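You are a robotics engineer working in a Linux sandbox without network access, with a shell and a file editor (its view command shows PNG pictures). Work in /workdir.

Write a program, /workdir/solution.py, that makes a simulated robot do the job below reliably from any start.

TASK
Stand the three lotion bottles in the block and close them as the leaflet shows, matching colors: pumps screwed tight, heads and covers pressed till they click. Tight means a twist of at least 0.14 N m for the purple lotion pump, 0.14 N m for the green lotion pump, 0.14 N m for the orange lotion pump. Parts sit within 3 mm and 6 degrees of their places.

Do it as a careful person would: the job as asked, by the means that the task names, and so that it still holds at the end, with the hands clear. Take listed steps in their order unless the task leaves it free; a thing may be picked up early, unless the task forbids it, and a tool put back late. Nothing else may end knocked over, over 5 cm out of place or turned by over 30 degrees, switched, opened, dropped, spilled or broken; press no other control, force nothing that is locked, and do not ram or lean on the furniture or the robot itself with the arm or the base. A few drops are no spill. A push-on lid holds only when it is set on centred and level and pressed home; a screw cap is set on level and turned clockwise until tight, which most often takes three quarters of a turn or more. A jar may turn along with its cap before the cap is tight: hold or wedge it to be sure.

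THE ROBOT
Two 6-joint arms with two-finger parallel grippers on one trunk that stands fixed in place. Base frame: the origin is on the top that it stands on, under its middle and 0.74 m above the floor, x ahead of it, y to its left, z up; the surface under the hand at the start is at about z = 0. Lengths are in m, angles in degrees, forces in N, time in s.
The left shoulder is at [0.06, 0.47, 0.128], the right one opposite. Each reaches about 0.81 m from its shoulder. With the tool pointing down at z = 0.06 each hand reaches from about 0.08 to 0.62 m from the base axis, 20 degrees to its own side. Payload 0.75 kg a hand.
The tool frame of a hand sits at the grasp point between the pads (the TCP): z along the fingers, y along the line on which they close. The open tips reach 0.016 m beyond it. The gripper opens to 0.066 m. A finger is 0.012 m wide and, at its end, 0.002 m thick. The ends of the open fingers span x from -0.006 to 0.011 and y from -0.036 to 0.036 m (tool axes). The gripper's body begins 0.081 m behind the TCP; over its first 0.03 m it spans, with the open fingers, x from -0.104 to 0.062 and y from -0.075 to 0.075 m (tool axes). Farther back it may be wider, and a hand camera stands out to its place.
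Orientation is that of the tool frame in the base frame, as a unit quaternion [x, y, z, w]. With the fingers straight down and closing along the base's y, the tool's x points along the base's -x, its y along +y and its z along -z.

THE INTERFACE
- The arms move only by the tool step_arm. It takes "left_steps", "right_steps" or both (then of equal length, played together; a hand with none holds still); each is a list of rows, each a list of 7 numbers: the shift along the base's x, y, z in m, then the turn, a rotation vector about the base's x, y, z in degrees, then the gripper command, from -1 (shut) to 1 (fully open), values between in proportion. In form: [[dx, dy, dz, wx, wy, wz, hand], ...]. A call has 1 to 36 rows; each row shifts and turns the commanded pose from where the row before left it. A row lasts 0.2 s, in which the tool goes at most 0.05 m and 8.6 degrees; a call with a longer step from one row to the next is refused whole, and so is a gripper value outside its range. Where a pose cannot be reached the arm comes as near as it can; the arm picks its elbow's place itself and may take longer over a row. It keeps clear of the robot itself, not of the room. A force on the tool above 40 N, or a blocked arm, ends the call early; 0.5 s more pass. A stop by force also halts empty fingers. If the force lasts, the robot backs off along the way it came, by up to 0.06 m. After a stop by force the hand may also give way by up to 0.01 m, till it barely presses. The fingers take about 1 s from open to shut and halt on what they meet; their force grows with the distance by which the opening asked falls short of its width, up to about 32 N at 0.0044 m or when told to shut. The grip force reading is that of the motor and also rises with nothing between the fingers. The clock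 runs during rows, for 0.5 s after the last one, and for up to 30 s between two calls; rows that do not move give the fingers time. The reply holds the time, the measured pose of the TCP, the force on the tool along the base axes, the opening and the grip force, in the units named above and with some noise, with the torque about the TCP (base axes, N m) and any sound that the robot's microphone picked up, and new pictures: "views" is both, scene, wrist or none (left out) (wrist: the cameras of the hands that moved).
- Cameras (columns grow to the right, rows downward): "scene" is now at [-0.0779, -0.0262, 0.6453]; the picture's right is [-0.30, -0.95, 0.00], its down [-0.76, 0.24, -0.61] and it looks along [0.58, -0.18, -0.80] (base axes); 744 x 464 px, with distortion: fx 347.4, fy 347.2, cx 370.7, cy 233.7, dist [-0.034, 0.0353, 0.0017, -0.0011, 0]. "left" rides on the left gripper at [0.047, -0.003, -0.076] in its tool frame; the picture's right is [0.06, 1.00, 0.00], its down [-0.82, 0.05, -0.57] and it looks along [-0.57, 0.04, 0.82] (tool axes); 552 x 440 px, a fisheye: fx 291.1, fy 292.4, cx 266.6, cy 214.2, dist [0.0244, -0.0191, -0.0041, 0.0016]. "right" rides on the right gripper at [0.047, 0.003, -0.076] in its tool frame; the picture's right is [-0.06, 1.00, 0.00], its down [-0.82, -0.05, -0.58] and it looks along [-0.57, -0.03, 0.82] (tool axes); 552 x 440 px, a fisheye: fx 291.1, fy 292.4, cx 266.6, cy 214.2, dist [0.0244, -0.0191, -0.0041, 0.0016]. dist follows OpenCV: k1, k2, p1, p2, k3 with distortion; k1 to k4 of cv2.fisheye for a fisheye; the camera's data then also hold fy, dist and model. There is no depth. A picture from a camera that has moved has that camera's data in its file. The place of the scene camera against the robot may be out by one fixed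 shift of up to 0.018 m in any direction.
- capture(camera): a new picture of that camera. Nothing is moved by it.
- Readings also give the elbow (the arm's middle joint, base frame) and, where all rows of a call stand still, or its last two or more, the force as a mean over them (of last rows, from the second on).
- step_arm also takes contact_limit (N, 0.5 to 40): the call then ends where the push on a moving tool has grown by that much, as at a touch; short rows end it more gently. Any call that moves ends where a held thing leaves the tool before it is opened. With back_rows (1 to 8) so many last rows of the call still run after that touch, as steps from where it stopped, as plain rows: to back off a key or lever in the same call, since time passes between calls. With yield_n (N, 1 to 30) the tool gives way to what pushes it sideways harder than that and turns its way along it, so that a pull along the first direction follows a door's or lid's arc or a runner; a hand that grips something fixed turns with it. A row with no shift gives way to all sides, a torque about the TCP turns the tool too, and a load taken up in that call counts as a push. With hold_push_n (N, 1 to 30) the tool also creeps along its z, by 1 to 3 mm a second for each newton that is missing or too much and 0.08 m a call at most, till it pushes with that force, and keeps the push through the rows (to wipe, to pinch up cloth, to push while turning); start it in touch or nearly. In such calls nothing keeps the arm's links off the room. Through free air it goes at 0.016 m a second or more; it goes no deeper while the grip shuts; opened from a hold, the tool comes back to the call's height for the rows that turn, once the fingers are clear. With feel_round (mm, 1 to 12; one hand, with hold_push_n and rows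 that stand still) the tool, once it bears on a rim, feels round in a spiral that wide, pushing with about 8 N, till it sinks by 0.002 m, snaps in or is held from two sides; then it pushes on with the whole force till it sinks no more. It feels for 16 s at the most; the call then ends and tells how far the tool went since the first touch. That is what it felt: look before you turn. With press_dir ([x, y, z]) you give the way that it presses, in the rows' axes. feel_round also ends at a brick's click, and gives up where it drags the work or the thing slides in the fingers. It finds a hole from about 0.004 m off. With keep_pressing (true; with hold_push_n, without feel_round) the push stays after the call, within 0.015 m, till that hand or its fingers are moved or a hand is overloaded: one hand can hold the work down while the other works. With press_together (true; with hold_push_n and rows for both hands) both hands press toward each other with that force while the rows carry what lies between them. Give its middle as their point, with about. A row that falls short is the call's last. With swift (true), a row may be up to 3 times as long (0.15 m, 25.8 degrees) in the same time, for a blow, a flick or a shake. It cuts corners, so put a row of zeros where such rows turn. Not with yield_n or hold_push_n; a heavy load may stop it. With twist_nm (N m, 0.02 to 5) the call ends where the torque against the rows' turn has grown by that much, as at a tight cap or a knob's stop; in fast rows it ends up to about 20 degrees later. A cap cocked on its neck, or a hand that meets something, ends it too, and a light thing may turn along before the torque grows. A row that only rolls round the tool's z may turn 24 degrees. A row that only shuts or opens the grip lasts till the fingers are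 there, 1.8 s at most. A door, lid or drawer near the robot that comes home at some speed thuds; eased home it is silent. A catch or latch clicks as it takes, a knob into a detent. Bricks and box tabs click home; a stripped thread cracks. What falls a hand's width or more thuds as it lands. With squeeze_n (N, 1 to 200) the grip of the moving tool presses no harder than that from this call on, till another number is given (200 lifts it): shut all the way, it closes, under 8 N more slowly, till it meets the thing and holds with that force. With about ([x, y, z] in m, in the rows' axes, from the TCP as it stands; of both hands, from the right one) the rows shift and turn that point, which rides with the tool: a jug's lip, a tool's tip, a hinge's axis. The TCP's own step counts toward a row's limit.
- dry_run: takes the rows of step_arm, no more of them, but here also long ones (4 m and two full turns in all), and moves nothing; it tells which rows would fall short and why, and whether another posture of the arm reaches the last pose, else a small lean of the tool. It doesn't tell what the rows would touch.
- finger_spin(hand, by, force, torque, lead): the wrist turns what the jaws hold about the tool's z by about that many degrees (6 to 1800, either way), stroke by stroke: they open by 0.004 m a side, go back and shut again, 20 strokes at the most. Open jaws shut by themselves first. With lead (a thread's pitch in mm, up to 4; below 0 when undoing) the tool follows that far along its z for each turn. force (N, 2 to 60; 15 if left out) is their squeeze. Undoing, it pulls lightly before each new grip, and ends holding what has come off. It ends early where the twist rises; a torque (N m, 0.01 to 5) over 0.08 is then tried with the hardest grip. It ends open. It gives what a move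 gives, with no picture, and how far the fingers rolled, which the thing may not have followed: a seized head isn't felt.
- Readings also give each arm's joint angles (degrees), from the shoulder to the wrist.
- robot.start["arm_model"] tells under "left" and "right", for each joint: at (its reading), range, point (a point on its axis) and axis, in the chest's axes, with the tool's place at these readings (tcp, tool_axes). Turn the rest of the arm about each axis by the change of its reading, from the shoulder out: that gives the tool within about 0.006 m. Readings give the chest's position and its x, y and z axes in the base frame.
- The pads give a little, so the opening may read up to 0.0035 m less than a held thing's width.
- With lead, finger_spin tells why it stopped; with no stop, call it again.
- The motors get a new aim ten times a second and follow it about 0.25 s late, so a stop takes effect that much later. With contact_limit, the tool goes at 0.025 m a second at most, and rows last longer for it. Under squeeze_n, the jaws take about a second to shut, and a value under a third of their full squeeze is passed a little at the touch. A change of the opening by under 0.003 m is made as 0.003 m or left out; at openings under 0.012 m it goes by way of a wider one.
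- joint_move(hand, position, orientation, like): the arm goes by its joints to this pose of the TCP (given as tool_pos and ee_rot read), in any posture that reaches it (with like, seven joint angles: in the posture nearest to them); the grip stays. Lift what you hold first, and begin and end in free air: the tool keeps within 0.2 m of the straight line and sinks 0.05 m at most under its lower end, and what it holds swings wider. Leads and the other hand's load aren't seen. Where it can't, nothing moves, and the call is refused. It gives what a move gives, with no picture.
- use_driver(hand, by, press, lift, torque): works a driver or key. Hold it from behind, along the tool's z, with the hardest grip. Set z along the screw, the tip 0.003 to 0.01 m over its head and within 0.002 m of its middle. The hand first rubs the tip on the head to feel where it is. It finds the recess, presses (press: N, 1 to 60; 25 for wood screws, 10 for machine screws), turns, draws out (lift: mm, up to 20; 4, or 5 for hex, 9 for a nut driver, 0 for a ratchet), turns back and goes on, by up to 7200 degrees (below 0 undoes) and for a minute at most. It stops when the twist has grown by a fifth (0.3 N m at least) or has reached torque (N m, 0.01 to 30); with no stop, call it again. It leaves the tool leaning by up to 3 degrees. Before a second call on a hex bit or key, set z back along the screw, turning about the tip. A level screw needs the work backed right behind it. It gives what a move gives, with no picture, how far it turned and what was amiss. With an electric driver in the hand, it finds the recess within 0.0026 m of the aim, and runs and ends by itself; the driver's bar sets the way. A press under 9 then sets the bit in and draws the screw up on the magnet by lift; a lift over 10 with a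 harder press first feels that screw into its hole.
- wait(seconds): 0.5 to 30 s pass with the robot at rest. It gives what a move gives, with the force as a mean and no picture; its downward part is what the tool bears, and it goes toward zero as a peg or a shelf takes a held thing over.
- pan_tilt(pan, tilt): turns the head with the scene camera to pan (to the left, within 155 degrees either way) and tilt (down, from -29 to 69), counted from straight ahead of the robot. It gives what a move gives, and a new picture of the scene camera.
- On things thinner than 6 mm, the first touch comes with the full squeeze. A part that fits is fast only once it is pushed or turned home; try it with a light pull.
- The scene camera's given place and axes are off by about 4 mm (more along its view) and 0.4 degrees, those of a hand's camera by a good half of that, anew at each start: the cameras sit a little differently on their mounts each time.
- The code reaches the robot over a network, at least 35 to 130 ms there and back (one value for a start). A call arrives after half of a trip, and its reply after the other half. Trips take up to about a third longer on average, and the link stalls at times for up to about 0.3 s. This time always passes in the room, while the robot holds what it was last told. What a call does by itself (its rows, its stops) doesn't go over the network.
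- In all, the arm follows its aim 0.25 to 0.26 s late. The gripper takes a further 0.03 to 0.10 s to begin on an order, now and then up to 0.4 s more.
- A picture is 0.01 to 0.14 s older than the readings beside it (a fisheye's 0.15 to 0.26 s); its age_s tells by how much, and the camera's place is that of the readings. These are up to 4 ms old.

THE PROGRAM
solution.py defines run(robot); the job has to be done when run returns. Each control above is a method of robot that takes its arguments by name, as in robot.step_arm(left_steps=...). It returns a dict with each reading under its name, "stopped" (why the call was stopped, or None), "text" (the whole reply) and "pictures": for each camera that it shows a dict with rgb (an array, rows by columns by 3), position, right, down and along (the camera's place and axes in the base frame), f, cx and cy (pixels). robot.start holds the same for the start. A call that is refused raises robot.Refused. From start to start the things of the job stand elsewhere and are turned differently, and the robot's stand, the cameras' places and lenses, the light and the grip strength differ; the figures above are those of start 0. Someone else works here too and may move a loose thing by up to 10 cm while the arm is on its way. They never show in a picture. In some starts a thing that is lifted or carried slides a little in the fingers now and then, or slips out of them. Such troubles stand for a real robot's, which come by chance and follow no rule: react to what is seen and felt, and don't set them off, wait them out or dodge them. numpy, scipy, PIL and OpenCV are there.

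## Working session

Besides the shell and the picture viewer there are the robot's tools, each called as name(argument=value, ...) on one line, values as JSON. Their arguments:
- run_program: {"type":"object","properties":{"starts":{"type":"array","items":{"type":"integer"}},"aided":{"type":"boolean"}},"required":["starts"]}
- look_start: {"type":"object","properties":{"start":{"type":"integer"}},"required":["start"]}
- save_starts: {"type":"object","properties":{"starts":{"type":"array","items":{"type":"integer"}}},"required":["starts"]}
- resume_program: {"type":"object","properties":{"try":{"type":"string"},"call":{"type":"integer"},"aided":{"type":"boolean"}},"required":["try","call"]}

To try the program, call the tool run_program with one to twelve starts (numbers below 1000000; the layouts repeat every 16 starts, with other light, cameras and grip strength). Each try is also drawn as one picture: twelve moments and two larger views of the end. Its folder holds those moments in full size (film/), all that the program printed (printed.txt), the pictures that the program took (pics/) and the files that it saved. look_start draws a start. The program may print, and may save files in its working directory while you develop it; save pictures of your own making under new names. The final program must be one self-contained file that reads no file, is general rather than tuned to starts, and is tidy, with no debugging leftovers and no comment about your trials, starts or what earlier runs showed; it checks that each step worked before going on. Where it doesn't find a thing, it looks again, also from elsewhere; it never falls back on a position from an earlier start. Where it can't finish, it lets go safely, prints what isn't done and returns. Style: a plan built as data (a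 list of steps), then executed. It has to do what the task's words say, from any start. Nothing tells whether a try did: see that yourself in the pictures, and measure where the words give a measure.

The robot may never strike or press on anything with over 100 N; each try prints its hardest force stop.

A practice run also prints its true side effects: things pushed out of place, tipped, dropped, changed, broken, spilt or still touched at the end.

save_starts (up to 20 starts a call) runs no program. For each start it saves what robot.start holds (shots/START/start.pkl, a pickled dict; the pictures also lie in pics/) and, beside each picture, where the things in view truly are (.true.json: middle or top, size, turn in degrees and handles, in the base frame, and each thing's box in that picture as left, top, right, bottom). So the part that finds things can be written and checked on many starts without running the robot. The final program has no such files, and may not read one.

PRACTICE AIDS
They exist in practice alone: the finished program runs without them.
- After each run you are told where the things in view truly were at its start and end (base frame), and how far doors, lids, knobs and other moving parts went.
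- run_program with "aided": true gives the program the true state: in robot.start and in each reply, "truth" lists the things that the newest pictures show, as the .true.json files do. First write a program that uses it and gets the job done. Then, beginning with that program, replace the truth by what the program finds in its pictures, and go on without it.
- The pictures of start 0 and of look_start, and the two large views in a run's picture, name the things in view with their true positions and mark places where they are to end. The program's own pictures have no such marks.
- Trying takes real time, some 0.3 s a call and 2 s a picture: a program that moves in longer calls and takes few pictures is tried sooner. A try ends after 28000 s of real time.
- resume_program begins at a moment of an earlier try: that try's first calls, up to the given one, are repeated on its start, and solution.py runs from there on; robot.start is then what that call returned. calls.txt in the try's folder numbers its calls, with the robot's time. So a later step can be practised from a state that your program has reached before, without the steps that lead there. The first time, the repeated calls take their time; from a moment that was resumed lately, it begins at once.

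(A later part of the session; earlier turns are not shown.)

```bash
cd /workdir && cat src/e_arm.py src/f_plan.py
```

```text
# ---------------------------------------------------------------- driving an arm

FULL_OPENING = 0.066
FRICTION = DEG * np.array([0.06, 0.9, 0.35, 0.05, 0.2, 0.05])  # by how much a moving joint trails its command
SLACK = DEG * np.array([0.4, 1.2, 0.65, 1.5, 1.7, 1.5])  # that lag for each N m which the readings show
STIFFNESS = 2500  # N / m, of the hand against what it presses on


class Trouble(Exception):
    """A step did not go as planned; the robot looks again and plans anew."""


class Link:
    """Calls the robot and keeps its newest readings."""

    def __init__(self, robot):
        self.robot, self.state, self.snaps = robot, dict(robot.start), 0

    def call(self, name, **arguments):
        try:
            reply = getattr(self.robot, name)(**arguments)
        except self.robot.Refused as refusal:
            raise Trouble(f"{name} was refused: {refusal}") from None
        self.state = {key: value for key, value in self.state.items() if "mean" not in key} | reply
        self.snaps += "snap" in str(reply.get("heard"))
        return reply


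def sag(hand, q):
    """By how much each soft joint's command has to lead it to bear the arm's weight."""
    _, axes, T = chain(hand, q)
    upper, fore = np.sin(q[1] + CRANK), np.sin(q[1] + q[2])
    wrist = axes @ np.cross(Z, T[:3, 2]) * [0, 0, 0, -0.7, -0.5, 0]
    return DEG * (wrist + [0, -0.24 - 1.55 * upper - 0.24 * fore, -0.2 + 0.1 * upper - 0.2 * fore, 0, 0, 0])


class Arm:
    """One arm, moved in true (calibrated) coordinates. Its commands lead the joints by sag and friction."""

    def __init__(self, link, hand, calibration):
        self.link, self.hand, self.calibration = link, hand, calibration
        self.opening = FULL_OPENING

    def reading(self, name):
        return np.array(self.link.state[f"{self.hand}_{name}"], float)

    @property
    def q(self):
        coarse = self.reading("joint angles")[[0, 1, 3, 4, 5, 6]] * DEG
        T = pose(self.reading("tool_pos"), Rotation.from_quat(self.reading("ee_rot")).as_matrix())
        fine = inverse_near(self.hand, T, coarse)
        return fine if np.abs(fine - coarse).max() < 2 * DEG else coarse

    @property
    def pose(self):
        return self.calibration.tool(self.hand, self.q)

    @property
    def width(self):
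        return float(self.reading("gripper_width"))

    def joints(self, T):
        return self.calibration.joints(self.hand, T)

    def lead(self):
        """By how much the command now leads each joint against its friction."""
        if f"{self.hand}_mean force" not in self.link.state:
            self.play()
        points, axes, _ = chain(self.hand, self.q)
        torques = np.cross(axes, points[3] - points) @ self.reading("mean force") + axes @ self.reading("torque")
        return np.clip(-SLACK * torques, -1.15 * FRICTION, 1.15 * FRICTION)

    def play(self, twists=(), still=3, may_stop=False, **options):
        """Moves the command by the twists, then rests. Returns the last reply."""
        grip, rows = float(np.clip(2 * self.opening / FULL_OPENING - 1, -1, 1)), []
        for step in twists:
            n = int(max(norm(step[3:]) / 0.049, norm(step[:3]) / (8.4 * DEG))) + 1
            rows += [[*step[3:] / n, *step[:3] / n / DEG, grip]] * n
        rows += [[0, 0, 0, 0, 0, 0, grip]] * still
        for batch in np.array_split(rows, (len(rows) + 35) // 36):
            reply = self.link.call("step_arm", **{f"{self.hand}_steps": batch.tolist()}, **options)
            if reply["stopped"] and not may_stop:
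                raise Trouble(f"the {self.hand} arm was stopped: {reply['stopped']}")
            if reply["stopped"]:
                break
        return reply

    def send(self, targets, **options):
        """Commands pairs of joint angles and friction leads, one after the other."""
        lead = self.lead()
        commands = [forward(self.hand, q + sag(self.hand, q) + by) for q, by in [(self.q, lead), *targets]]
        return self.play(map(twist_between, commands, commands[1:]), **options)

    def follow(self, path, **options):
        """Runs through a list of joint angles."""
        targets, lead = [], self.lead()
        for q, step in zip(path, np.diff(path, axis=0, prepend=[self.q])):
            lead = np.where(np.abs(step) > 0.02 * DEG, np.sign(step) * FRICTION, lead)
            targets.append((q, lead))
        return self.send(targets, **options)

    def trace(self, poses, **options):
        """Runs through a stack of tool poses."""
        path = self.joints(np.array(poses))
        if not np.isfinite(path).all() or np.abs(np.diff(path, axis=0, prepend=[self.q])).max() > 45 * DEG:
            raise Trouble("a pose is out of reach")
        return self.follow(path, **options)

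    def move(self, T, pace=0.008, **options):
        """Goes straight to T, by `pace` in each row."""
        start = self.pose
        step = twist_between(start, T)
        n = int(max(norm(step[3:]), norm(step[:3]) / 8) / pace) + 1
        return self.trace([nudged(start, step * k / n) for k in range(1, n + 1)], **options)

    def settle(self, T, across=0.0008, along=0.0015, rounds=5):
        """Corrects the command, joint by joint, until the tool rests at T."""
        goal = self.joints(T)
        for _ in range(rounds if np.isfinite(goal).all() else 0):
            lead, q, miss = self.lead(), self.q, twist_between(self.pose, T)
            if norm(miss[3:5]) < across and abs(miss[5]) < along and norm(miss[:3]) < 1.2 * DEG:
                break
            error = goal - q
            effect = jacobian(self.hand, q) * error
            share = np.max([norm(effect[3:5].T) / across, np.abs(effect[5]) / along, np.abs(error) / DEG], 0)
            self.send([(np.where(share > 0.4, q + 0.9 * error, q),
                        np.where(share > 0.4, 0.95 * np.sign(error) * FRICTION, 0.7 * lead))])
        if norm(twist_between(self.pose, T)[3:]) > 0.005:
            raise Trouble("the hand could not be brought into place")

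    def set_jaws(self, opening, **options):
        self.opening = opening
        return self.play(**options)

    def push(self, force, rows=10, **options):
        """Creeps straight down until it presses with the force, then takes the load off again."""
        reply = self.play(still=rows, may_stop=True, hold_push_n=force, press_dir=[0, 0, -1], **options)
        self.play(may_stop=True)
        load = self.link.state.get(f"{self.hand}_mean force", 0 * Z)[2]
        if load > 5:
            self.play([np.r_[0 * Z, (load - 3) / STIFFNESS * Z]])
        return reply


# ---------------------------------------------------------------- clearance and paths

JOINT_LOW = np.array([-170, -25, 26, -165, 15, -168]) * DEG
JOINT_HIGH = np.array([170, 67, 160, 165, 120, 168]) * DEG
STAND = [cylinder(0.06, 0, 0.7)] + [cylinder(radius, 0, top).placed(pose(SHOULDER[hand] * [1, 1, 0]))
                                    for hand in HANDS for radius, top in ((0.125, 0.025), (0.08, 0.17))]
WALLS = [box((0.3, side * 0.7, 0.5), (1, 0.1, 0.5)) for side in (-1, 1)] + [box((0.82, 0, 0.5), (0.1, 1, 0.5))]
BODY_BALLS = np.array([[x, y, -0.085, 0.018] for x in (-0.01, 0.01) for y in np.linspace(-0.064, 0.064, 6)]
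                      + [[0.051, 0, -0.080, 0.017], [0.035, 0, -0.092, 0.016], [-0.055, 0, -0.115, 0.028]]
                      + [[x, y, z, 0.016] for x, z in ((-0.075, -0.103), (-0.098, -0.098), (-0.105, -0.120),
                                                       (-0.08, -0.128)) for y in (-0.013, 0.013)]
                      + [[0, 0, z, 0.042] for z in (-0.125, -0.16, -0.2)])


@functools.cache
def hand_balls(opening):
    """Balls (x, y, z, radius) in tool axes that outline the hand, with some room to spare."""
    sections, balls = np.array(FINGER_SECTIONS)[::-1], []
    for side, z in itertools.product((-1, 1), np.r_[0.016, 0.012, 0.007, np.arange(0, -0.07, -0.008)]):
        x0, x1, y0, y1 = (np.interp(z, sections[:, 0], column) for column in sections[:, 1:].T)
        spare = np.interp(z, [-0.04, 0.012], [0.002, 0.0003])
        balls += [[x, side * (opening / 2 + y), z, spare] for x in np.linspace(x0, x1, 3) for y in (y0, y1)]
    return np.vstack([balls, BODY_BALLS])


def ball_gaps(T, balls, solids, enough=0.03):
    """For each pose in the stack T: the least gap between the balls, carried by it, and the solids."""
    gaps = np.full(len(T), enough)
    if len(T) == 0:
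        return gaps
    groups = np.pad(balls, ((0, -len(balls) % 12), (0, 0)), "edge").reshape(-1, 12, 4)
    middles, turns = groups[..., :3].mean(1), T[:, :3, :3].transpose(0, 2, 1)
    radii = (norm(groups[..., :3] - middles[:, None]) + groups[..., 3]).max(1) + enough
    middles = middles @ turns + T[:, None, :3, 3]
    low, high = middles.min(0) - radii[:, None], middles.max(0) + radii[:, None]
    for solid in solids:
        extent = np.abs(solid.T[:3, :3]) @ solid.half
        near = np.nonzero(((low < solid.T[:3, 3] + extent) & (high > solid.T[:3, 3] - extent)).all(1))[0]
        if len(near):
            i, k = np.nonzero(solid.distance(middles[:, near]) < radii[near])
            points = groups[near[k], :, :3] @ turns[i] + T[i, None, :3, 3]
            np.minimum.at(gaps, i, (solid.distance(points) - groups[near[k], :, 3]).min(1))
    return gaps


def elbow_of(hand, q):
    heading, slope = SIDE[hand] * q[..., 0], q[..., 1] + CRANK
    way = np.stack([np.cos(heading) * np.sin(slope), np.sin(heading) * np.sin(slope), np.cos(slope)], -1)
    return SHOULDER[hand] + UPPER_ARM * way


def posture_ok(hand, T, q, solids):
    """Which postures keep within the joints' range, with the forearm clear of hand and solids."""
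    ok = ((q > JOINT_LOW) & (q < JOINT_HIGH)).all(1)
    elbow, wrist = elbow_of(hand, q[ok]), carry_each(T[ok], -HAND_LENGTH * Z)
    forearm = elbow[:, None] + np.linspace(0, 0.9, 8)[:, None] * (wrist - elbow)[:, None]
    clear = norm(forearm - carry_each(T[ok], np.array([-0.09, 0, -0.117]))[:, None]).min(1) > 0.07
    for solid in solids:
        if solid.T[2, 3] + solid.half.max() > 0.16 and solid is not TABLE:
            clear &= solid.distance(forearm).min(1) > 0.04
    ok[ok] = clear
    return ok


def arm_solids(hand, T):
    """Solids that hold an arm whose tool is at T."""
    joints = [SHOULDER[hand], np.nan_to_num(elbow_of(hand, inverse(hand, T))), carry(T, -HAND_LENGTH * Z)]
    limbs = [cylinder(0.05, -0.03, norm(b - a) + 0.03).placed(pose(a, turn_onto(Z, unit(b - a))))
             for a, b in zip(joints, joints[1:])]
    return limbs + [box((-0.025, 0, -0.11), (0.095, 0.08, 0.045)).placed(T), box((0, 0, -0.025), (0.03, 0.065, 0.042)).placed(T)]


def joint_path(hand, a, b):
    """Joint angles from a to b, spaced to be played as rows, slower near both ends."""
    sweep = max(np.abs(b - a).max(), np.abs(b - a)[[1, 2, 4]].sum() / 2)
    step = twist_between(forward(hand, a), forward(hand, b))
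    n = int(max(norm(step[3:]) / 0.03, norm(step[:3]) / (7 * DEG), sweep / (7 * DEG))) + 2
    share = np.arange(1, n + 1) / n
    return a + (share - 0.08 * np.sin(2 * np.pi * share))[:, None] * (b - a)


def waypoints(hand, q, chance):
    """Postures by which the hand may get away from q: higher, drawn back, or nearer to a raised rest."""
    T, rest = forward(hand, q), np.r_[np.clip(q[0], 20 * DEG, 75 * DEG), 0, 75 * DEG, 0, 75 * DEG, q[5]]
    lifted = [shifted(T, up * Z) @ pose(-back * Z) for up in (0, 0.025, 0.05, 0.09, 0.15) for back in (0, 0.03, 0.07)]
    share = chance.uniform(0, 1, (60, 1))
    blends = q + share * (rest - q + chance.normal(0, DEG, (60, 6)) * [20, 10, 15, 15, 15, 25])
    found = np.vstack([q, inverse(hand, np.array(lifted[1:])), blends])
    return found[np.isfinite(found).all(1)]


def free_path(arm, goal, balls, solids, chance, margin):
    """A short joint path to the goal, over two waypoints, that keeps the balls clear of the solids."""
    tools = np.array([arm.calibration.tool(arm.hand, q) for q in (arm.q, goal)])
    end_gaps = ball_gaps(tools, balls, solids)
    first, last = waypoints(arm.hand, arm.q, chance), waypoints(arm.hand, goal, chance)
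    nodes = np.vstack([first, last])

    @functools.cache
    def leg(i, j):
        """The path between two nodes, or None if it is not clear."""
        if i == j:
            return nodes[:0]
        path = joint_path(arm.hand, nodes[i], nodes[j])
        postures = np.vstack([path, (path + np.vstack([nodes[i], path[:-1]])) / 2])
        T = np.array([arm.calibration.tool(arm.hand, q) for q in postures])
        away = norm(T[:, None, :3, 3] - tools[:, :3, 3])
        needed = np.minimum((end_gaps - 0.003 + 8 * margin * away).min(1), margin)
        ok = (posture_ok(arm.hand, T, postures, solids) | (away[:, 0] < 0.03)).all()
        return path if ok and (ball_gaps(T, balls, solids) >= needed).all() else None

    n = len(first)
    lengths = norm((nodes[:, None] - nodes) * [1, 1, 0.8, 0.4, 0.4, 0.2]) + 0.05 * (1 - np.eye(len(nodes)))
    totals = lengths[0, :n, None] + lengths[:n, n:] + lengths[n:, n]
    for _ in range(300):
        i, j = np.unravel_index(totals.argmin(), totals.shape)
        if leg(0, i) is None:
            totals[i] = np.inf
        elif leg(n + j, n) is None:
            totals[:, j] = np.inf
        elif leg(i, n + j) is None:
            totals[i] += 0.06
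            totals[:, j] += 0.06
            totals[i, j] = np.inf
        else:
            return np.vstack([leg(0, i), leg(i, n + j), leg(n + j, n)])
    return None


# ---------------------------------------------------------------- grasps, and routes by way of regrasps

PAD_MIDDLE, TIP_REACH = 0.0027, 0.016
CAMERA, SIGHT = np.array([0.047, 0, -0.076]), unit(np.array([-0.57, 0, 0.82]))
ANGLES = np.arange(-180, 180, 7.5) * DEG
STATIONS = ((0.22, 0.0), (0.24, 0.09), (0.24, -0.09), (0.24, 0.2), (0.18, -0.2))


@dataclass
class Site:
    """A pose in which a part rests, and the shifts, each from there, by which it is lifted out."""
    T: np.ndarray
    way_out: np.ndarray
    lean: float = 61 * DEG
    seat: bool = False


@dataclass
class Grasp:
    hand: str
    tool: np.ndarray
    width: float
    opening: float
    cost: float


def grasp_pose(grip, turn, lean):
    """The tool in a part's axes."""
    return pose(grip[0] * Z, downward(turn, lean)) @ pose((-PAD_MIDDLE, 0, grip[1] - TIP_REACH))


@functools.cache
def holds_of(kind):
    """The ways in which a part can sit in the fingers: the tool in the part's axes, and the width."""
    shape, tools, widths = SHAPES[kind], [], []
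    for grip in shape.grips:
        poses = np.array([grasp_pose(grip, turn, lean) for turn in ANGLES[::48 if shape.round else 12] for lean in ANGLES])
        tools += list(poses[ball_gaps(poses, hand_balls(grip[2] + 0.002), shape.solids) > 0])
        widths += [grip[2]] * (len(tools) - len(widths))
    return np.array(tools), np.array(widths)


def withdrawn(shape, tool, share=1.0):
    """The tool drawn back along its fingers until it is clear of the part."""
    height, depth, _ = shape.grips[0]
    return tool @ pose(-share * max(shape.top - height + depth + 0.016, 0.04) * Z)


def about_axis(shape):
    """The turns about its axis that leave a part as it is."""
    return np.array([pose(turn=rot(Z * turn)) for turn in (ANGLES if shape.round else [0])])


def discomfort(q):
    """A cost for postures near the joints' limits or the end of the arm's reach."""
    margin = np.minimum(q - JOINT_LOW, JOINT_HIGH - q)
    return 0.3 * (ramp(margin, 14 * DEG, 0) ** 2).sum(1) + 0.04 * q[:, 3] ** 2 + 0.01 * q[:, 5] ** 2


class Planner:
    """Plans the hands' poses for one part among the other solids; `chance` varies its choices."""

    def __init__(self, calibration, part, obstacles, parked, chance=None):
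        self.calibration, self.part, self.shape = calibration, part, part.shape
        self.obstacles, self.parked, self.chance = obstacles, parked, chance
        self.board = calibration.solids(["board"])[0]
        self.solids = [TABLE, self.board, *obstacles]
        self.holds, self.widths = holds_of(part.kind)
        self.main = self.widths == self.widths[0]

    def gaps(self, stages, opening):
        """The hand's clearance along each column of poses; that of its tips counts threefold."""
        balls, tools = hand_balls(round(opening, 4)), stages.reshape(-1, 4, 4)
        tips, rest = balls[balls[:, 2] >= 0], balls[balls[:, 2] < 0]
        gaps = np.minimum(3 * ball_gaps(tools, tips, self.solids, 0.003), ball_gaps(tools, rest, self.solids, 0.009))
        return gaps.reshape(stages.shape[:2]).min(0)

    def reach(self, hand, stages):
        """The discomfort of running through each column of tool poses; infinite where the arm cannot."""
        ok, cost, last = np.ones(stages.shape[1], bool), np.zeros(stages.shape[1]), None
        for tools in stages:
            q = self.calibration.joints(hand, tools)
            ok[ok] = posture_ok(hand, tools[ok], q[ok], self.obstacles + self.parked[hand])
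            ok &= last is None or np.abs(q - last).max(1) < 50 * DEG
            cost, last = np.fmax(cost, discomfort(q)), q
        return np.where(ok, cost, np.inf)

    def rate(self, site, tools, width):
        """Per hand and tool pose: the cost of taking or leaving the part at a site, and the opening to use."""
        lean, roll = np.arccos(np.clip(-tools[:, 2, 2], -1, 1)), np.abs(tools[:, 2, 1])
        index = np.nonzero((lean < site.lean) & (roll < 0.51))[0]
        stages = np.array([withdrawn(self.shape, tools), tools, *(tools + pose(s) - np.eye(4) for s in site.way_out)])
        costs = np.full((2, len(tools)), np.inf)
        costs[:, index] = [self.reach(hand, stages[:, index]) for hand in HANDS]
        index = index[np.isfinite(costs[:, index]).any(0)]
        carried = self.gaps(stages[1:, index], width)
        crowding, openings = np.full(len(tools), np.inf), np.zeros(len(tools))
        for play, extra in ((0.018, 0), (0.012, 0.05), (0.007, 0.3)):
            undecided = (crowding[index] > extra + 0.05) & (carried > -0.002)
            index, carried = index[undecided], carried[undecided]
            back, at = stages[:2, index]
            gap = np.minimum(carried, self.gaps(np.array([at, 0.4 * back + 0.6 * at, back]), width + play))
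            cost = np.where(gap > -0.002, extra + 1.2 * (1 - gap / 0.009) ** 2, np.inf)
            openings[index[cost < crowding[index]]] = width + play
            crowding[index] = np.minimum(crowding[index], cost)
        costs += crowding + 2 * roll ** 2 + (0.6 if site.seat else 0.25) * (lean / site.lean) ** 2
        return costs + (0 if self.chance is None else self.chance.uniform(0, 0.8, costs.shape)), openings

    def choose(self, site, tools, width, hands=HANDS):
        """The best of the tool poses at a site."""
        costs, openings = self.rate(site, tools, width)
        costs[[hand not in hands for hand in HANDS]] = np.inf
        h, i = np.unravel_index(costs.argmin(), costs.shape)
        return Grasp(HANDS[h], tools[i], width, openings[i], costs[h, i])

    def release(self, hold, site):
        """The best way to leave the held part at a site."""
        return self.choose(site, site.T @ about_axis(self.shape) @ inv(hold.grip), hold.width, [hold.arm.hand])

    def starts(self):
        """The part's present pose, with each way out that is free."""
        T = self.part.T
        if self.shape.round and abs(T[2, 2]) < 0.95:
            T = T @ pose(turn=rot(Z * np.arctan2(T[2, 1], T[2, 0])))
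        allowed = min(ball_gaps(T[None], self.shape.balls, self.obstacles)[0], 0.001) - 0.0015

        def free(*corners):
            shifts = np.vstack([np.linspace(a, b, 12) for a, b in zip((0 * Z, *corners), corners)])
            return ball_gaps(np.array([shifted(T, s) for s in shifts]), self.shape.balls, self.obstacles).min() > allowed

        if self.part.upright or free(0.09 * Z):
            return [Site(T, np.array([max(0.035, self.part.upright * (0.003 - self.shape.bottom)) * Z]))]
        sites = []
        for turn in ANGLES[::6]:
            slides = [rot(Z * turn) @ [slide, 0, 0.008] for slide in (0.012, 0.024, 0.036, 0.05, 0.07, 0.09, 0.11)]
            slides = [s for s in slides if free(0.008 * Z, s, s + 0.08 * Z)]
            sites += [Site(T, np.array([0.008 * Z, s, s + 0.02 * Z])) for s in slides[:2]]
        return sites

    def stations(self):
        """Free, level spots where the part may be set down, in each useful posture."""
        grid = np.array(list(itertools.product(np.arange(0.1, 0.3, 0.01), np.arange(-0.28, 0.281, 0.01), [0])))
        room = np.min([solid.distance(grid + 0.026 * Z) for solid in self.obstacles], 0)
        on_board = np.all([self.board.distance(grid + 0.03 * way) < 0 for way in (X, -X, Y, -Y)], 0)
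        level = on_board | (self.board.distance(grid) > 0.04)
        R = self.part.T[:3, :3]
        side = np.abs(R[2, :2]).argmax()
        lying = rot(Y * np.pi / 2) if self.shape.round else turn_onto(R[:, side] * np.sign(R[2, side]), Z) @ R
        postures = [] if self.part.kind == "pump" else [(np.eye(3), self.shape.half[2])]
        if self.part.kind == "pump" or not self.part.upright:
            postures.append((lying, self.shape.half[0]))
        sites = []
        for anchor, (R, height) in itertools.product(STATIONS, postures):
            i = np.where(level, np.minimum(room, 0.07) - 0.25 * norm(grid[:, :2] - anchor), -1).argmax()
            place = grid[i] + (height + BOARD_TOP * on_board[i] + 0.0004) * Z
            poses = np.array([pose(place, rot(Z * turn) @ R) for turn in ANGLES[::48 if self.shape.round and R[2, 2] > 0.5 else 4]])
            sites += [Site(T, np.array([0.035 * Z])) for T in poses[ball_gaps(poses, self.shape.balls, self.obstacles) > 0.012]]
        return sites

    def options(self, site, wanted):
        """Per hand and wanted hold: the cost of the best grasp at a site, and that grasp."""
        costs, grasps = np.full((2, len(self.holds)), np.inf), {}
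        for width in set(self.widths[wanted]):
            index = np.nonzero(wanted & (self.widths == width))[0]
            tools = site.T @ about_axis(self.shape)[::2 if abs(site.T[2, 2]) > 0.95 else 1] @ self.holds[index, None]
            rated, openings = self.rate(site, tools.reshape(-1, 4, 4), width)
            rated, openings = rated.reshape(2, *tools.shape[:2]), openings.reshape(tools.shape[:2])
            costs[:, index] = rated.min(2) + 0.3 * ~self.main[index]
            for h, i in np.argwhere(np.isfinite(costs[:, index])):
                j = rated[h, i].argmin()
                grasps[h * len(self.holds) + index[i]] = Grasp(HANDS[h], tools[i, j], width, openings[i, j], rated[h, i, j])
        return costs.ravel(), grasps

    def pickups(self):
        return [(site, self.options(site, self.main | (abs(site.T[2, 2]) < 0.7))) for site in self.starts()]

    @property
    def difficulty(self):
        """The cost of the easiest grasp of the part where it is."""
        return min([costs.min() for _, (costs, _) in self.pickups] + [9])

    def route(self, seat, direct=True):
        """The first leg of the cheapest route to the seat: the site to leave, the grasp, the site to go to."""
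        if self.difficulty >= 9:
            raise Trouble(f"no hand can take the {self.part}")
        sites, options = map(list, zip((seat, self.options(seat, self.main)), *self.pickups))
        starts = slice(1, len(sites))
        usable = np.isfinite([costs for costs, _ in options[starts]]).reshape(-1, len(self.holds)).any(0)
        if not direct or min((costs + options[0][0]).min() for costs, _ in options[starts]) > 1.1:
            sites += self.stations()
            options += [self.options(site, self.main | usable) for site in sites[starts.stop:]]
        costs = np.array([costs for costs, _ in options])
        legs = np.array([1 + (row + costs).min(1) for row in costs])
        legs[:, starts] = np.inf
        legs[starts, 0] += 0 if direct else np.inf
        remaining = np.r_[0, np.full(len(sites) - 1, np.inf)]
        for _ in range(3):
            remaining = np.minimum(remaining, (legs + remaining).min(1))
        totals = legs[starts] + remaining
        if not np.isfinite(totals).any():
            raise Trouble(f"there is no way to bring the {self.part} to its place")
        a, b = np.unravel_index(totals.argmin(), totals.shape)
        return sites[1 + a], options[1 + a][1][(costs[1 + a] + costs[b]).argmin()], sites[b]

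    def stroke(self):
        """The hand, and the longest run of tool poses, for turning the part clockwise about its axis."""
        site, best = Site(pose(self.part.middle), np.array([0 * Z])), (-np.inf, None, None)
        for lean in np.array([0, 5, -5, 10, -10, 18]) * DEG:
            tools = site.T @ about_axis(self.shape)[::-1] @ grasp_pose(self.shape.grips[0], 0, lean)
            ends, clear = self.rate(site, tools, self.widths[0])[0], self.gaps(tools[None], self.widths[0] + 0.016) > 0.006
            for hand, end in zip(HANDS, ends):
                cost, q = np.where(clear, self.reach(hand, tools[None]), np.inf), self.calibration.joints(hand, tools)
                for first, count in itertools.product(np.nonzero(np.isfinite(end))[0], (9, 13, 19, 25, 33)):
                    run = (first + np.arange(count)) % len(tools)
                    worth = count / 33 - cost[run].max() - 0.3 * end[first] - 3 * abs(lean)
                    if worth > best[0] and np.abs(np.diff(q[run], axis=0)).max() < 20 * DEG:
                        best = worth, hand, tools[run]
        if best[1] is None:
            raise Trouble(f"no hand can turn the {self.part}")
        return best[1:]

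    def viewpoint(self, side):
        """The hand and tool pose whose camera shows the part best from the given direction."""
        turns = [downward(yaw, lean * DEG) for yaw in ANGLES[::2] for lean in (-15, 0, 15, 30, 42)]
        tools = np.array([pose(self.part.middle - R @ (distance * SIGHT + CAMERA), R)
                          for R in turns for distance in (0.16, 0.2, 0.25)])
        eyes = carry_each(tools, CAMERA)
        clear = ball_gaps(tools, hand_balls(FULL_OPENING), self.solids + self.part.solids) > 0.02
        for solid in self.obstacles:
            clear &= ~solid.hides(self.part.middle, eyes)
        worth = unit(eyes - self.part.middle) @ side - 2 * norm(eyes - self.part.middle)
        worth = np.where(clear, worth - 0.3 * np.array([self.reach(hand, tools[None]) for hand in HANDS]), -np.inf)
        if not np.isfinite(worth).any():
            raise Trouble(f"no camera can look at the {self.part}")
        h, i = np.unravel_index(worth.argmax(), worth.shape)
        return HANDS[h], tools[i]
```

```bash
cd /workdir && cat src/d_parts.py; cat dev/notes.py dev/tail.py dev/dbg.sh
```

```text
# ---------------------------------------------------------------- the parts

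@dataclass
class Shape:
    """A kind of part. Its z points up when it is assembled; a bottle's label looks along -x."""
    coloured: list
    pale: list
    grips: list  # height on the axis, reach of the finger tips beyond it, width; the first serves to assemble
    squeeze: float = 200

    def __post_init__(self):
        self.solids = self.coloured + self.pale
        self.half, self.round = self.coloured[0].half, self.coloured[0].round
        self.edges = np.vstack([np.insert(solid_edges(s), 13, i, 1) for i, s in enumerate(self.solids)])
        self.balls = self.edges[::3, [0, 1, 2, 12]]
        self.radius = norm(self.balls).max()
        self.bottom, self.top = (self.edges[:, 2] - self.edges[:, 12]).min(), (self.edges[:, 2] + self.edges[:, 12]).max()


def solid_edges(solid):
    """Samples of the lines that can outline a solid: point, tangent, both faces' normals, rounding."""
    r, _, h = solid.half
    sides, bevel, rows = (24, 0.0005, []) if solid.round else (4, 0.004, [])
    r, h = r - bevel, h - bevel
    for k in range(sides):
        out, along = rot(Z * 2 * np.pi * k / sides).T[:2]
        beside = rot(Z * 2 * np.pi / sides) @ out
        corner, count = unit(out + beside) if solid.round else out + beside, max(2, round(h / 0.002))
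        rows += [[*r * corner + z * Z, *Z, *out, *beside] for z in h * (2 * np.arange(count) + 1 - count) / count]
        if r > 0.005 or k % 4 == 0:
            rows += [[*r * out + s * along + end * h * Z, *along, *out, *end * Z] for end in (-1, 1)
                     for s in ([0] if solid.round else np.linspace(-0.9, 0.9, 9) * r)]
    rows = np.array(rows)
    return np.c_[carry(solid.T, rows[:, :3]), rows[:, 3:], np.full(len(rows), bevel)]


SHAPES = {
    "bottle": Shape([box((0, 0, 0), (0.021, 0.021, 0.035)), cylinder(0.011, 0.035, 0.050)], [],
                    [(0.011, 0.010, 0.042)], squeeze=22),
    "pump": Shape([cylinder(0.015, -0.00925, 0.00925), cylinder(0.0125, 0.00925, 0.01525)],
                  [cylinder(0.0035, 0.01525, 0.02775), cylinder(0.005, -0.028, -0.00925),
                   cylinder(0.002, -0.06725, -0.028)],
                  [(0.0, 0.006, 0.030), (0.0245, 0.006, 0.007), (-0.021, 0.007, 0.010), (-0.04, 0.007, 0.004),
                   (-0.058, 0.007, 0.004)]),
    "head": Shape([cylinder(0.0085, -0.0085, 0.0085)], [], [(0.0005, 0.0055, 0.017)]),
    "cover": Shape([cylinder(0.015, -0.017, 0.017)], [], [(0.002, 0.008, 0.030)]),
}
FLIP = pose(turn=rot(X * np.pi))


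@dataclass(eq=False)
class Part:
    colour: str
    kind: str
    T: np.ndarray = None
    quality: float = 0.0
    failures: int = 0
    done: bool = False

    def __str__(self):
        return f"{self.colour} {self.kind}"

    @property
    def shape(self):
        return SHAPES[self.kind]

    @property
    def middle(self):
        return self.T[:3, 3]

    @property
    def upright(self):
        return self.T[2, 2] > np.cos(15 * DEG)

    @property
    def solids(self):
        if self.T is None:
            return []
        return [s.placed(self.T, self.colour) for s in self.shape.coloured] + [s.placed(self.T) for s in self.shape.pale]


def outline(part, T, view, solids):
    """The part's visible edge samples: point, tangent, outward, paleness, whether its colour is on both sides."""
    shape, eye, edges = part.shape, carry(inv(T), view.eye), part.shape.edges
    sight = unit(eye - edges[:, :3])
    first, second = (sight * edges[:, 6:9]).sum(1), (sight * edges[:, 9:12]).sum(1)
    pale, sharp = edges[:, 13] >= len(shape.coloured), (edges[:, 6:9] * edges[:, 9:12]).sum(1) < 0.5
    within = sharp & (np.minimum(first, second) > 0.2) & ~pale
    chosen = within | ((first > 0) != (second > 0))
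    edges, within, pale, sight = edges[chosen], within[chosen], pale[chosen], sight[chosen]
    between, across = unit(edges[:, 6:9] + edges[:, 9:12]), unit(np.cross(edges[:, 3:6], sight))
    outward = np.where(within[:, None], between, across * np.sign((across * between).sum(1, keepdims=True)))
    points, seen = edges[:, :3] + edges[:, 12:13] * outward, np.ones(len(edges), bool)
    for i, solid in enumerate(shape.solids if len(shape.solids) > 1 else []):
        seen &= ~solid.hides(eye, points) | (edges[:, 13] == i)
        if i < len(shape.coloured):
            within |= solid.hides(eye, points + 0.001 * outward - 0.1 * sight) & (edges[:, 13] != i)
    rows = place_edges(np.c_[points, edges[:, 3:6], outward, pale, within, edges[:, 11:]][seen], T)
    rows = rows[view.sees(rows[:, :3] + 0.0015 * unit(view.eye - rows[:, :3]), solids)]
    beyond = rows[:, :3] + 0.001 * rows[:, 6:9]
    for solid in (s for s in solids if s.colour == part.colour):
        rows[solid.hides(view.eye, 2 * beyond - view.eye), 10] = 1
    return rows


def measure(part, T, view, solids, reach):
    """Searches for the part's edges: Jacobian by its twist, offsets (m), strength, resolution, edges."""
    edges = outline(part, T, view, solids)
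    if len(edges) < 6:
        return None
    uv, normals = image_normals(view, edges)
    scale, pale, within = view.pixels_per_metre(T[:3, 3]), edges[:, 9:10] > 0, edges[:, 10:11] > 0

    def weigh(line, change, size):
        inner, outer = (view.tint_at(part.colour, line + k * normals[:, None]) for k in (-1.7, 1.7))
        border = np.maximum(inner - outer, 0) + 0.5 * np.minimum(inner, 0.3) * (outer < 0.5)
        trust = np.where(pale, np.where(change.sum(2) < 0, 0.5, 0.2),
                         np.where(within, 0.4 * ramp(np.maximum(inner, outer), 0, 0.3), border))
        return trust * np.minimum(size / 12, 1) * (1 + size / 100) * view.at(view.usable, line)

    offsets, strength = edge_offsets(view, uv, normals, max(2, round(reach * scale)), weigh)
    g = view.gradient(edges[:, :3], normals)
    size = norm(g)
    g = g / size[:, None]
    return np.c_[np.cross(edges[:, :3] - T[:3, 3], g), g], offsets / size, np.minimum(strength, 1), size, edges


def spread(turn, shift, axes=np.eye(3)):
    """The information matrix of a twist with these deviations (degrees, m) along the given axes."""
    sigma = np.r_[np.broadcast_to(turn, 3) * DEG, np.broadcast_to(shift, 3)]
    both = np.kron(np.eye(2), axes)
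    return both @ np.diag(sigma ** -2) @ both.T


def fit(part, T, views, solids, prior, reaches=(0.005, 0.004, 0.003, 0.002, 0.0015, 0.001)):
    """Fits the part's outline to the views, from T. Returns the pose and how well it fits, 0 to 1."""
    start, quality = T, 0.0
    alike = [s for s in solids if s.colour == part.colour and s.distance(T[:3, 3]) < 0.12]
    others = [s for s in solids if s.colour != part.colour]
    hiding = [alike + in_the_way(others, view.eye, T[:3, 3], part.shape.radius + reaches[0]) for view in views]
    for reach in reaches:
        found = [m for view, screens in zip(views, hiding) if (m := measure(part, T, view, screens, reach))]
        if not found:
            return T, 0.0
        J, offsets, strength, scale, edges = (np.concatenate(column) for column in zip(*found))
        width, step, gone = 0.4 * reach + 0.5 / scale, np.zeros(6), twist_between(start, T)
        for _ in range(4):
            miss = offsets - J @ step
            w = strength / (1 + (miss / width) ** 2) ** 2 / (2 * width) ** 2
            step += np.linalg.solve(J.T @ (J * w[:, None]) + prior, J.T @ (w * miss) - prior @ (gone + step))
        T = nudged(T, step)
        met = np.exp(-0.5 * ((offsets - J @ step) / (0.0003 + 0.2 * reach + 0.4 / scale)) ** 2) * strength
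        worth = np.where(edges[:, 9:11].any(1), 0.4, 1) * np.minimum(scale, 1500)
        quality = float(met @ np.minimum(scale, 1500) / (worth.sum() + 4000))
    return T, quality


def best_views(point, views, solids, count):
    """The sharpest views that show the neighbourhood of a point."""
    cloud = point + 0.011 * np.vstack([np.eye(3), -np.eye(3)[:2]])
    worth = [v.sees(cloud, in_the_way(solids, v.eye, point, 0.011)).mean() * v.pixels_per_metre(point) for v in views]
    return [views[i] for i in np.argsort(worth)[::-1][:count] if worth[i] > 100]


def face_colours(T, points, normal, view, solids):
    """The colours at points on a face of a part and this view's worth, which is 0 if it sees them badly."""
    points = carry(T, points)
    facing = unit(view.eye - points.mean(0)) @ T[:3, :3] @ normal
    if facing < 0.25 or not view.sees(points, in_the_way(solids, view.eye, T[:3, 3], 0.04)).all():
        return None, 0.0
    return sample(view.image, view.project(points)), facing ** 2 * view.pixels_per_metre(T[:3, 3]) / 1000


def label_sign(part, T, view, solids):
    """Above 0 if the face along -x of T shows the white label over its coloured foot; and the view's worth."""
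    points = [[-0.021, y, z] for z in (0.003, 0.009, 0.015, -0.014, -0.018, -0.022) for y in (-0.009, 0, 0.009)]
    colours, worth = face_colours(T, points, -X, view, solids)
    if not worth:
        return 0.0, 0.0
    label, foot = (np.median(c / c.mean(1, keepdims=True), 0) / view.white - 1 for c in np.split(colours + 1, 2))
    return 4 * (0.55 - label @ foot / (foot @ foot + 1e-6)), worth


def bore_sign(part, T, view, solids):
    """Above 0 if the end along -z of T is a hollow, unevenly dark, and not a flat face; and the view's worth."""
    points = [rot(Z * k * np.pi / 6) @ [r, 0, -1] * part.shape.half for r in (0.2, 0.45, 0.7) for k in range(12)]
    colours, worth = face_colours(T, points, -Z, view, solids)
    if not worth:
        return 0.0, 0.0
    dark, bright = np.percentile(colours.max(1), [10, 85]) + 2
    body = np.percentile(sample(view.image, view.project(carry(T, 0.7 * part.shape.balls[:, :3]))).max(1), 70) + 2
    return 4 * np.log(bright / dark / 1.3) + 2 * np.log(0.35 * body / dark), worth


def orient(part, views, solids):
    """Turns the part's frame to its label or open end. Returns how clear the choice was."""
    if part.kind == "pump":
        return 1.0
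    if part.kind == "bottle":
        options, sign = [part.T @ pose(turn=rot(Z * k * np.pi / 2)) for k in range(4)], label_sign
    else:
        options, sign = [part.T, part.T @ FLIP], bore_sign
    signs, worths = np.array([[sign(part, T, view, solids) for view in views] for T in options]).transpose(2, 0, 1)
    scores = (np.clip(signs, -1, 1) * worths).sum(1) / (worths.sum(1) + 0.15)
    part.T = options[scores.argmax()]
    return float(np.diff(np.sort(scores))[-1])


VOXEL = 0.005
VOXELS = np.stack(np.meshgrid(np.arange(-0.02, 0.64, VOXEL), np.arange(-0.5, 0.5, VOXEL),
                              np.arange(0.003, 0.15, VOXEL), indexing="ij"), -1).astype(np.float32)


def colour_votes(views, solids):
    """Per colour and voxel: the share of the views that show that colour there."""
    points = VOXELS.reshape(-1, 3)
    hits = np.zeros(len(points), np.float32)
    for view in views:
        strong = (np.max(list(view.tint.values()), 0) > 100) & view.usable
        for i in range(0, len(points), 50000):
            hits[i:i + 50000] += view.at(strong, view.project(points[i:i + 50000]))
    index = np.nonzero(hits >= 2)[0]
    for solid in solids:
        index = index[solid.distance(points[index]) > 0.002]
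    tints, weights = np.zeros((2, len(COLOURS), len(index)))
    for view in views:
        uv = view.project(points[index])
        weight = view.sees(points[index], solids) * np.minimum(view.pixels_per_metre(points[index]) / 1000, 1)
        tint = np.array([view.tint_at(colour, uv) for colour in COLOURS])
        tints += weight * tint
        weights += weight * (1 - 0.8 * (tint.max(0) - tint))
    votes = np.zeros((len(COLOURS), len(points)), np.float32)
    votes[:, index] = ramp(tints / (weights + 0.35), 0.35, 0.75)
    return dict(zip(COLOURS, votes.reshape(-1, *VOXELS.shape[:3])))


def blobs(votes, size, count):
    """The middles of the clearest lumps of about this size in the votes."""
    inner, outer = (ndimage.gaussian_filter(votes, k * size / VOXEL, mode="constant") for k in (0.27, 0.6))
    score = inner - outer
    peaks = np.argwhere((score == ndimage.maximum_filter(score, 5)) & (score > 0.05))
    return [VOXELS[tuple(p)].astype(float) for p in sorted(peaks, key=lambda p: -score[tuple(p)])[:count]]


def support_height(point, solids):
    """The height of the first surface below a point."""
    line = np.linspace(point, point * [1, 1, 0], 200)
    inside = np.min([s.distance(line) for s in solids], 0) < 0
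    return line[inside.argmax(), 2] if inside.any() else 0.0


def resting_poses(part, middle, floor):
    """The ways in which the part may stand or lie near a point, to start a fit from."""
    turns = {"bottle": 8, "pump": 16}.get(part.kind, 4)
    options = [rot(Z * yaw * DEG) for yaw in ((0, 30, 60) if part.kind == "bottle" else (0,))]
    options += [rot(Z * k * np.pi / max(turns / 2, 4)) @ rot(Y * np.pi / 2) for k in range(turns)]
    if part.kind == "pump":
        options += [rot(Z * k * np.pi / 4) @ rot(Y * slope * DEG) for k in range(8) for slope in (78, 123)]
    for R in options:
        height = np.abs(R[2]) @ part.shape.half if abs(R[2, 2]) > 0.9 else part.shape.half[0]
        yield pose(np.r_[middle[:2] - 0.003 * R[:2, 2] * (len(part.shape.solids) > 1), floor + height], R)


def fit_near(part, middle, views, solids):
    """The best pose of the part around a point, in any posture, and its quality."""
    views = best_views(middle, views, solids, 6)
    fits = [fit(part, T, views[:4], solids, spread((1, 1, 6), (0.01, 0.01, 0.0006)), (0.007, 0.005, 0.003))
            for T in resting_poses(part, middle, support_height(middle, solids))]
    fits = [fit(part, T, views, solids, spread(10, 0.01), (0.003, 0.002, 0.0015, 0.001))
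            for T, _ in sorted(fits, key=lambda f: -f[1])[:4]]
    return max(fits, key=lambda f: f[1])


def rests(part, T, solids):
    """Whether the part at T lies on something, neither floating nor sunk in."""
    balls = part.shape.balls
    points = carry(T, balls[:, :3])
    gaps = np.min([s.distance(points) for s in solids], 0) - balls[:, 3]
    lowered = np.min([s.distance(points - 0.003 * Z) for s in solids], 0) - balls[:, 3]
    return ((lowered < 0.001) & (lowered < gaps - 0.002)).any() and np.percentile(gaps, 3) > -0.003


def find_parts(seats, views, solids):
    """Finds each part on its seat or anywhere on the table; where one is not found, its pose is None."""
    votes, solids = colour_votes(views, solids), [TABLE, *solids]
    sizes = {"bottle": 0.05, "cover": 0.03, "pump": 0.026, "head": 0.017}
    for kind, size in sizes.items():
        for part in (p for p in seats if p.kind == kind):
            seated = best_views(seats[part][:3, 3], views, solids, 6)
            part.T, part.quality = fit(part, seats[part], seated, solids, spread(8, 0.005))
            if part.quality < 0.5:
                part.T, part.quality = None, 0.0
            for middle in blobs(votes[part.colour], size, 6):
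                if part.quality > 0.65:
                    break
                T, quality = fit_near(part, middle, views, solids)
                quality *= 1 if rests(part, T, solids) else 0.6
                if quality > max(part.quality, 0.3):
                    part.T, part.quality = T, quality
            for solid in part.solids:
                votes[part.colour][solid.distance(VOXELS) < 0.005] = 0
            solids += part.solids


def install_notes(out, count, keep=None):
    import builtins
    def f(v, k=1e3): return "[" + " ".join("%.1f" % x for x in np.asarray(v) * k) + "]"
    def tw(A, B): t = twist_between(A, B); return f(t[3:]) + f(t[:3], 1 / DEG)
    def say(*a): builtins.print(count(), *a, file=out)
    def note(self, what, part, *a):
        if keep: keep(self, what, part, *a)
        t = "t%.0f" % self.link.state["time"]
        if what == "step": say(t, "=====", a[0], part)
        elif what in ("refit", "confirm"): say(what, part, "q%.2f" % a[1], tw(part.T, a[0]))
        elif what == "found": say(what, part, "q%.2f m%.1f" % (a[1], a[2]), f(part.middle), "tilt %.0f" % (np.arccos(min(part.T[2, 2], 1)) / DEG))
        elif what == "hold": R = pose(turn=self.hold.arm.pose[:3, :3].T); say(what, part, "q%.2f" % a[1], "tool axes", tw(R @ a[2], R @ a[0]), "w%.1f" % (self.hold.arm.width * 1e3))
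        else:
            r = a[3]; h = [h for h in HANDS if norm(self.arms[h].pose[:3, 3] - a[0][:3, 3]) < .03][0]
            say(t, what, part, "%.0f" % a[1], tw(a[2], a[0]), "F", r[h + "_force"], "T", r[h + "_torque"], "heard", r.get("heard"), "|", str(r["stopped"])[:150])
    Job.note = note
    def wrapm(cls, name, after):
        old = getattr(cls, "_" + name, None) or getattr(cls, name); setattr(cls, "_" + name, old)
        def g(self, *a, **k):
            n = count()
            try: r = old(self, *a, **k)
            except Trouble as e:
                say("   trouble in", name, ":", e); raise
            after(self, r, count() - n, *a, **k); return r
        setattr(cls, name, g)
    L = lambda T: "%.0f" % (np.sign(-T[2, 0]) * np.arccos(min(1, -T[2, 2])) / DEG)
    wrapm(Arm, "settle", lambda s, r, n, T, *a, **k: say("   settle", n, tw(T, s.pose)))
    wrapm(Arm, "move", lambda s, r, n, T, *a, **k: say("   move", tw(T, s.pose), r[s.hand + "_force"]))
    wrapm(Job, "travel", lambda s, r, n, arm, T, *a, **k: say("   travel", arm.hand, f(T[:3, 3]), tw(T, arm.pose)))
    wrapm(Job, "look", lambda s, v, n, arm: say("   look", int(v.aligned), " ".join("%s %d/%d" % (k[:2], m.sum(), len(m)) for k, m in v.met.items() if len(m)), "stray", tw(arm.pose, v.to_arm @ arm.pose)))
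    wrapm(Planner, "route", lambda s, r, n, *a, **k: say("route", s.part, r[1].hand, "lean", L(r[1].tool), "w%.0f o%.0f c%.2f" % (r[1].width * 1e3, r[1].opening * 1e3, r[1].cost), "slide" * (len(r[0].way_out) > 1), "-> seat" if r[2].seat else "-> " + f(r[2].T[:3, 3]) + " up%.0f" % r[2].T[2, 2]))
    wrapm(Job, "carry_to", lambda s, r, n, site: say("release lean", L(r[0].tool), "c%.2f" % r[0].cost, "q", f(s.hold.arm.q, 1 / DEG)))
    wrapm(Job, "execute", lambda *a, **k: None); wrapm(Job, "survey", lambda *a, **k: say("##### surveyed"))


# ---- dev only
import pickle as _pickle, traceback as _tb, time as _time, sys as _sys, zlib as _zlib
_OUT = None
class _Rec:
    def __init__(s, robot):
        s.r = robot; s.Refused = robot.Refused; s.start = robot.start; s.log = [("start", {}, s.strip(robot.start))]
    def strip(s, r):
        r = dict(r); r["pictures"] = {c: {k: v for k, v in p.items() if k != "rgb"} for c, p in (r.get("pictures") or {}).items()}; return r
    def __getattr__(s, name):
        def f(**kw):
            try: r = getattr(s.r, name)(**kw)
            except s.r.Refused as e:
                s.log.append((name, kw, {"refused": str(e)})); raise
            s.log.append((name, kw, s.strip(r)))
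            if len(s.log) % 100 == 0: s.save()
            return r
        return f
    def save(s): _pickle.dump(s.log, open("log.pkl", "wb"))
_run = run
def run(robot):
    global _OUT
    rec = _Rec(robot); _OUT = open("dbg.txt", "w", buffering=1)
    cases, raw = [], {}
    count = {c: len([1 for p in [robot.start] if c in p["pictures"]]) for c in ("left", "right", "scene")}
    _init, _fit = View.__init__, fit
    def init(s, c, p, q=None):
        _init(s, c, p, q); s.key = (c, sum(c in r.get("pictures", {}) for _, _, r in rec.log) - 1); s.picture = {k: v for k, v in p.items() if k != "rgb"}
    View.__init__ = init
    S = lambda l: [(s.T, s.half, s.round, s.colour) for s in l]
    def V(v):
        raw[v.key] = dict(camera=v.camera, picture=v.picture, q=v.q, usable=_zlib.compress(np.packbits(v.usable).tobytes()), white=v.white, screens=S(v.screens)); return v.key, v.T
    def fit2(part, T, vs, solids, prior, *a):
        r = _fit(part, T, vs, solids, prior, *a); f = _sys._getframe(1).f_code.co_name
        if f in ("refit", "confirm") or f == "fit_from" and _sys._getframe(2).f_code.co_name == "check_hold":
            cases.append(dict(call=len(rec.log) - 1, what=f, colour=part.colour, kind=part.kind, T=T, views=[V(v) for v in vs], solids=S(solids), prior=prior, result=r))
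        return r
    globals()["fit"] = fit2
    states = []
    def keep(job, what, part, *a):
        if what == "step": states.append((len(rec.log) - 1, a[0], str(part), job.calibration.x.copy(), job.calibration.P.astype(np.float32), [(p.colour, p.kind, p.T, p.done) for p in job.parts.values()]))
    install_notes(_OUT, lambda: len(rec.log) - 1, keep)
    try: _run(rec)
    except Exception: _tb.print_exc(); _tb.print_exc(file=_OUT)
    finally: rec.save(); _pickle.dump((cases, raw, states), open("cases.pkl", "wb")); print("cpu %.0f calls %d" % (_time.process_time(), len(rec.log)))
#!/bin/bash
# dbg.sh RUN FROM TO : log lines between two calls, without survey noise
awk -v a=$2 -v b=$3 '$1>=a && $1<=b' /workdir/runs/$1*/dbg.txt | cut -c1-${4:-190}
```

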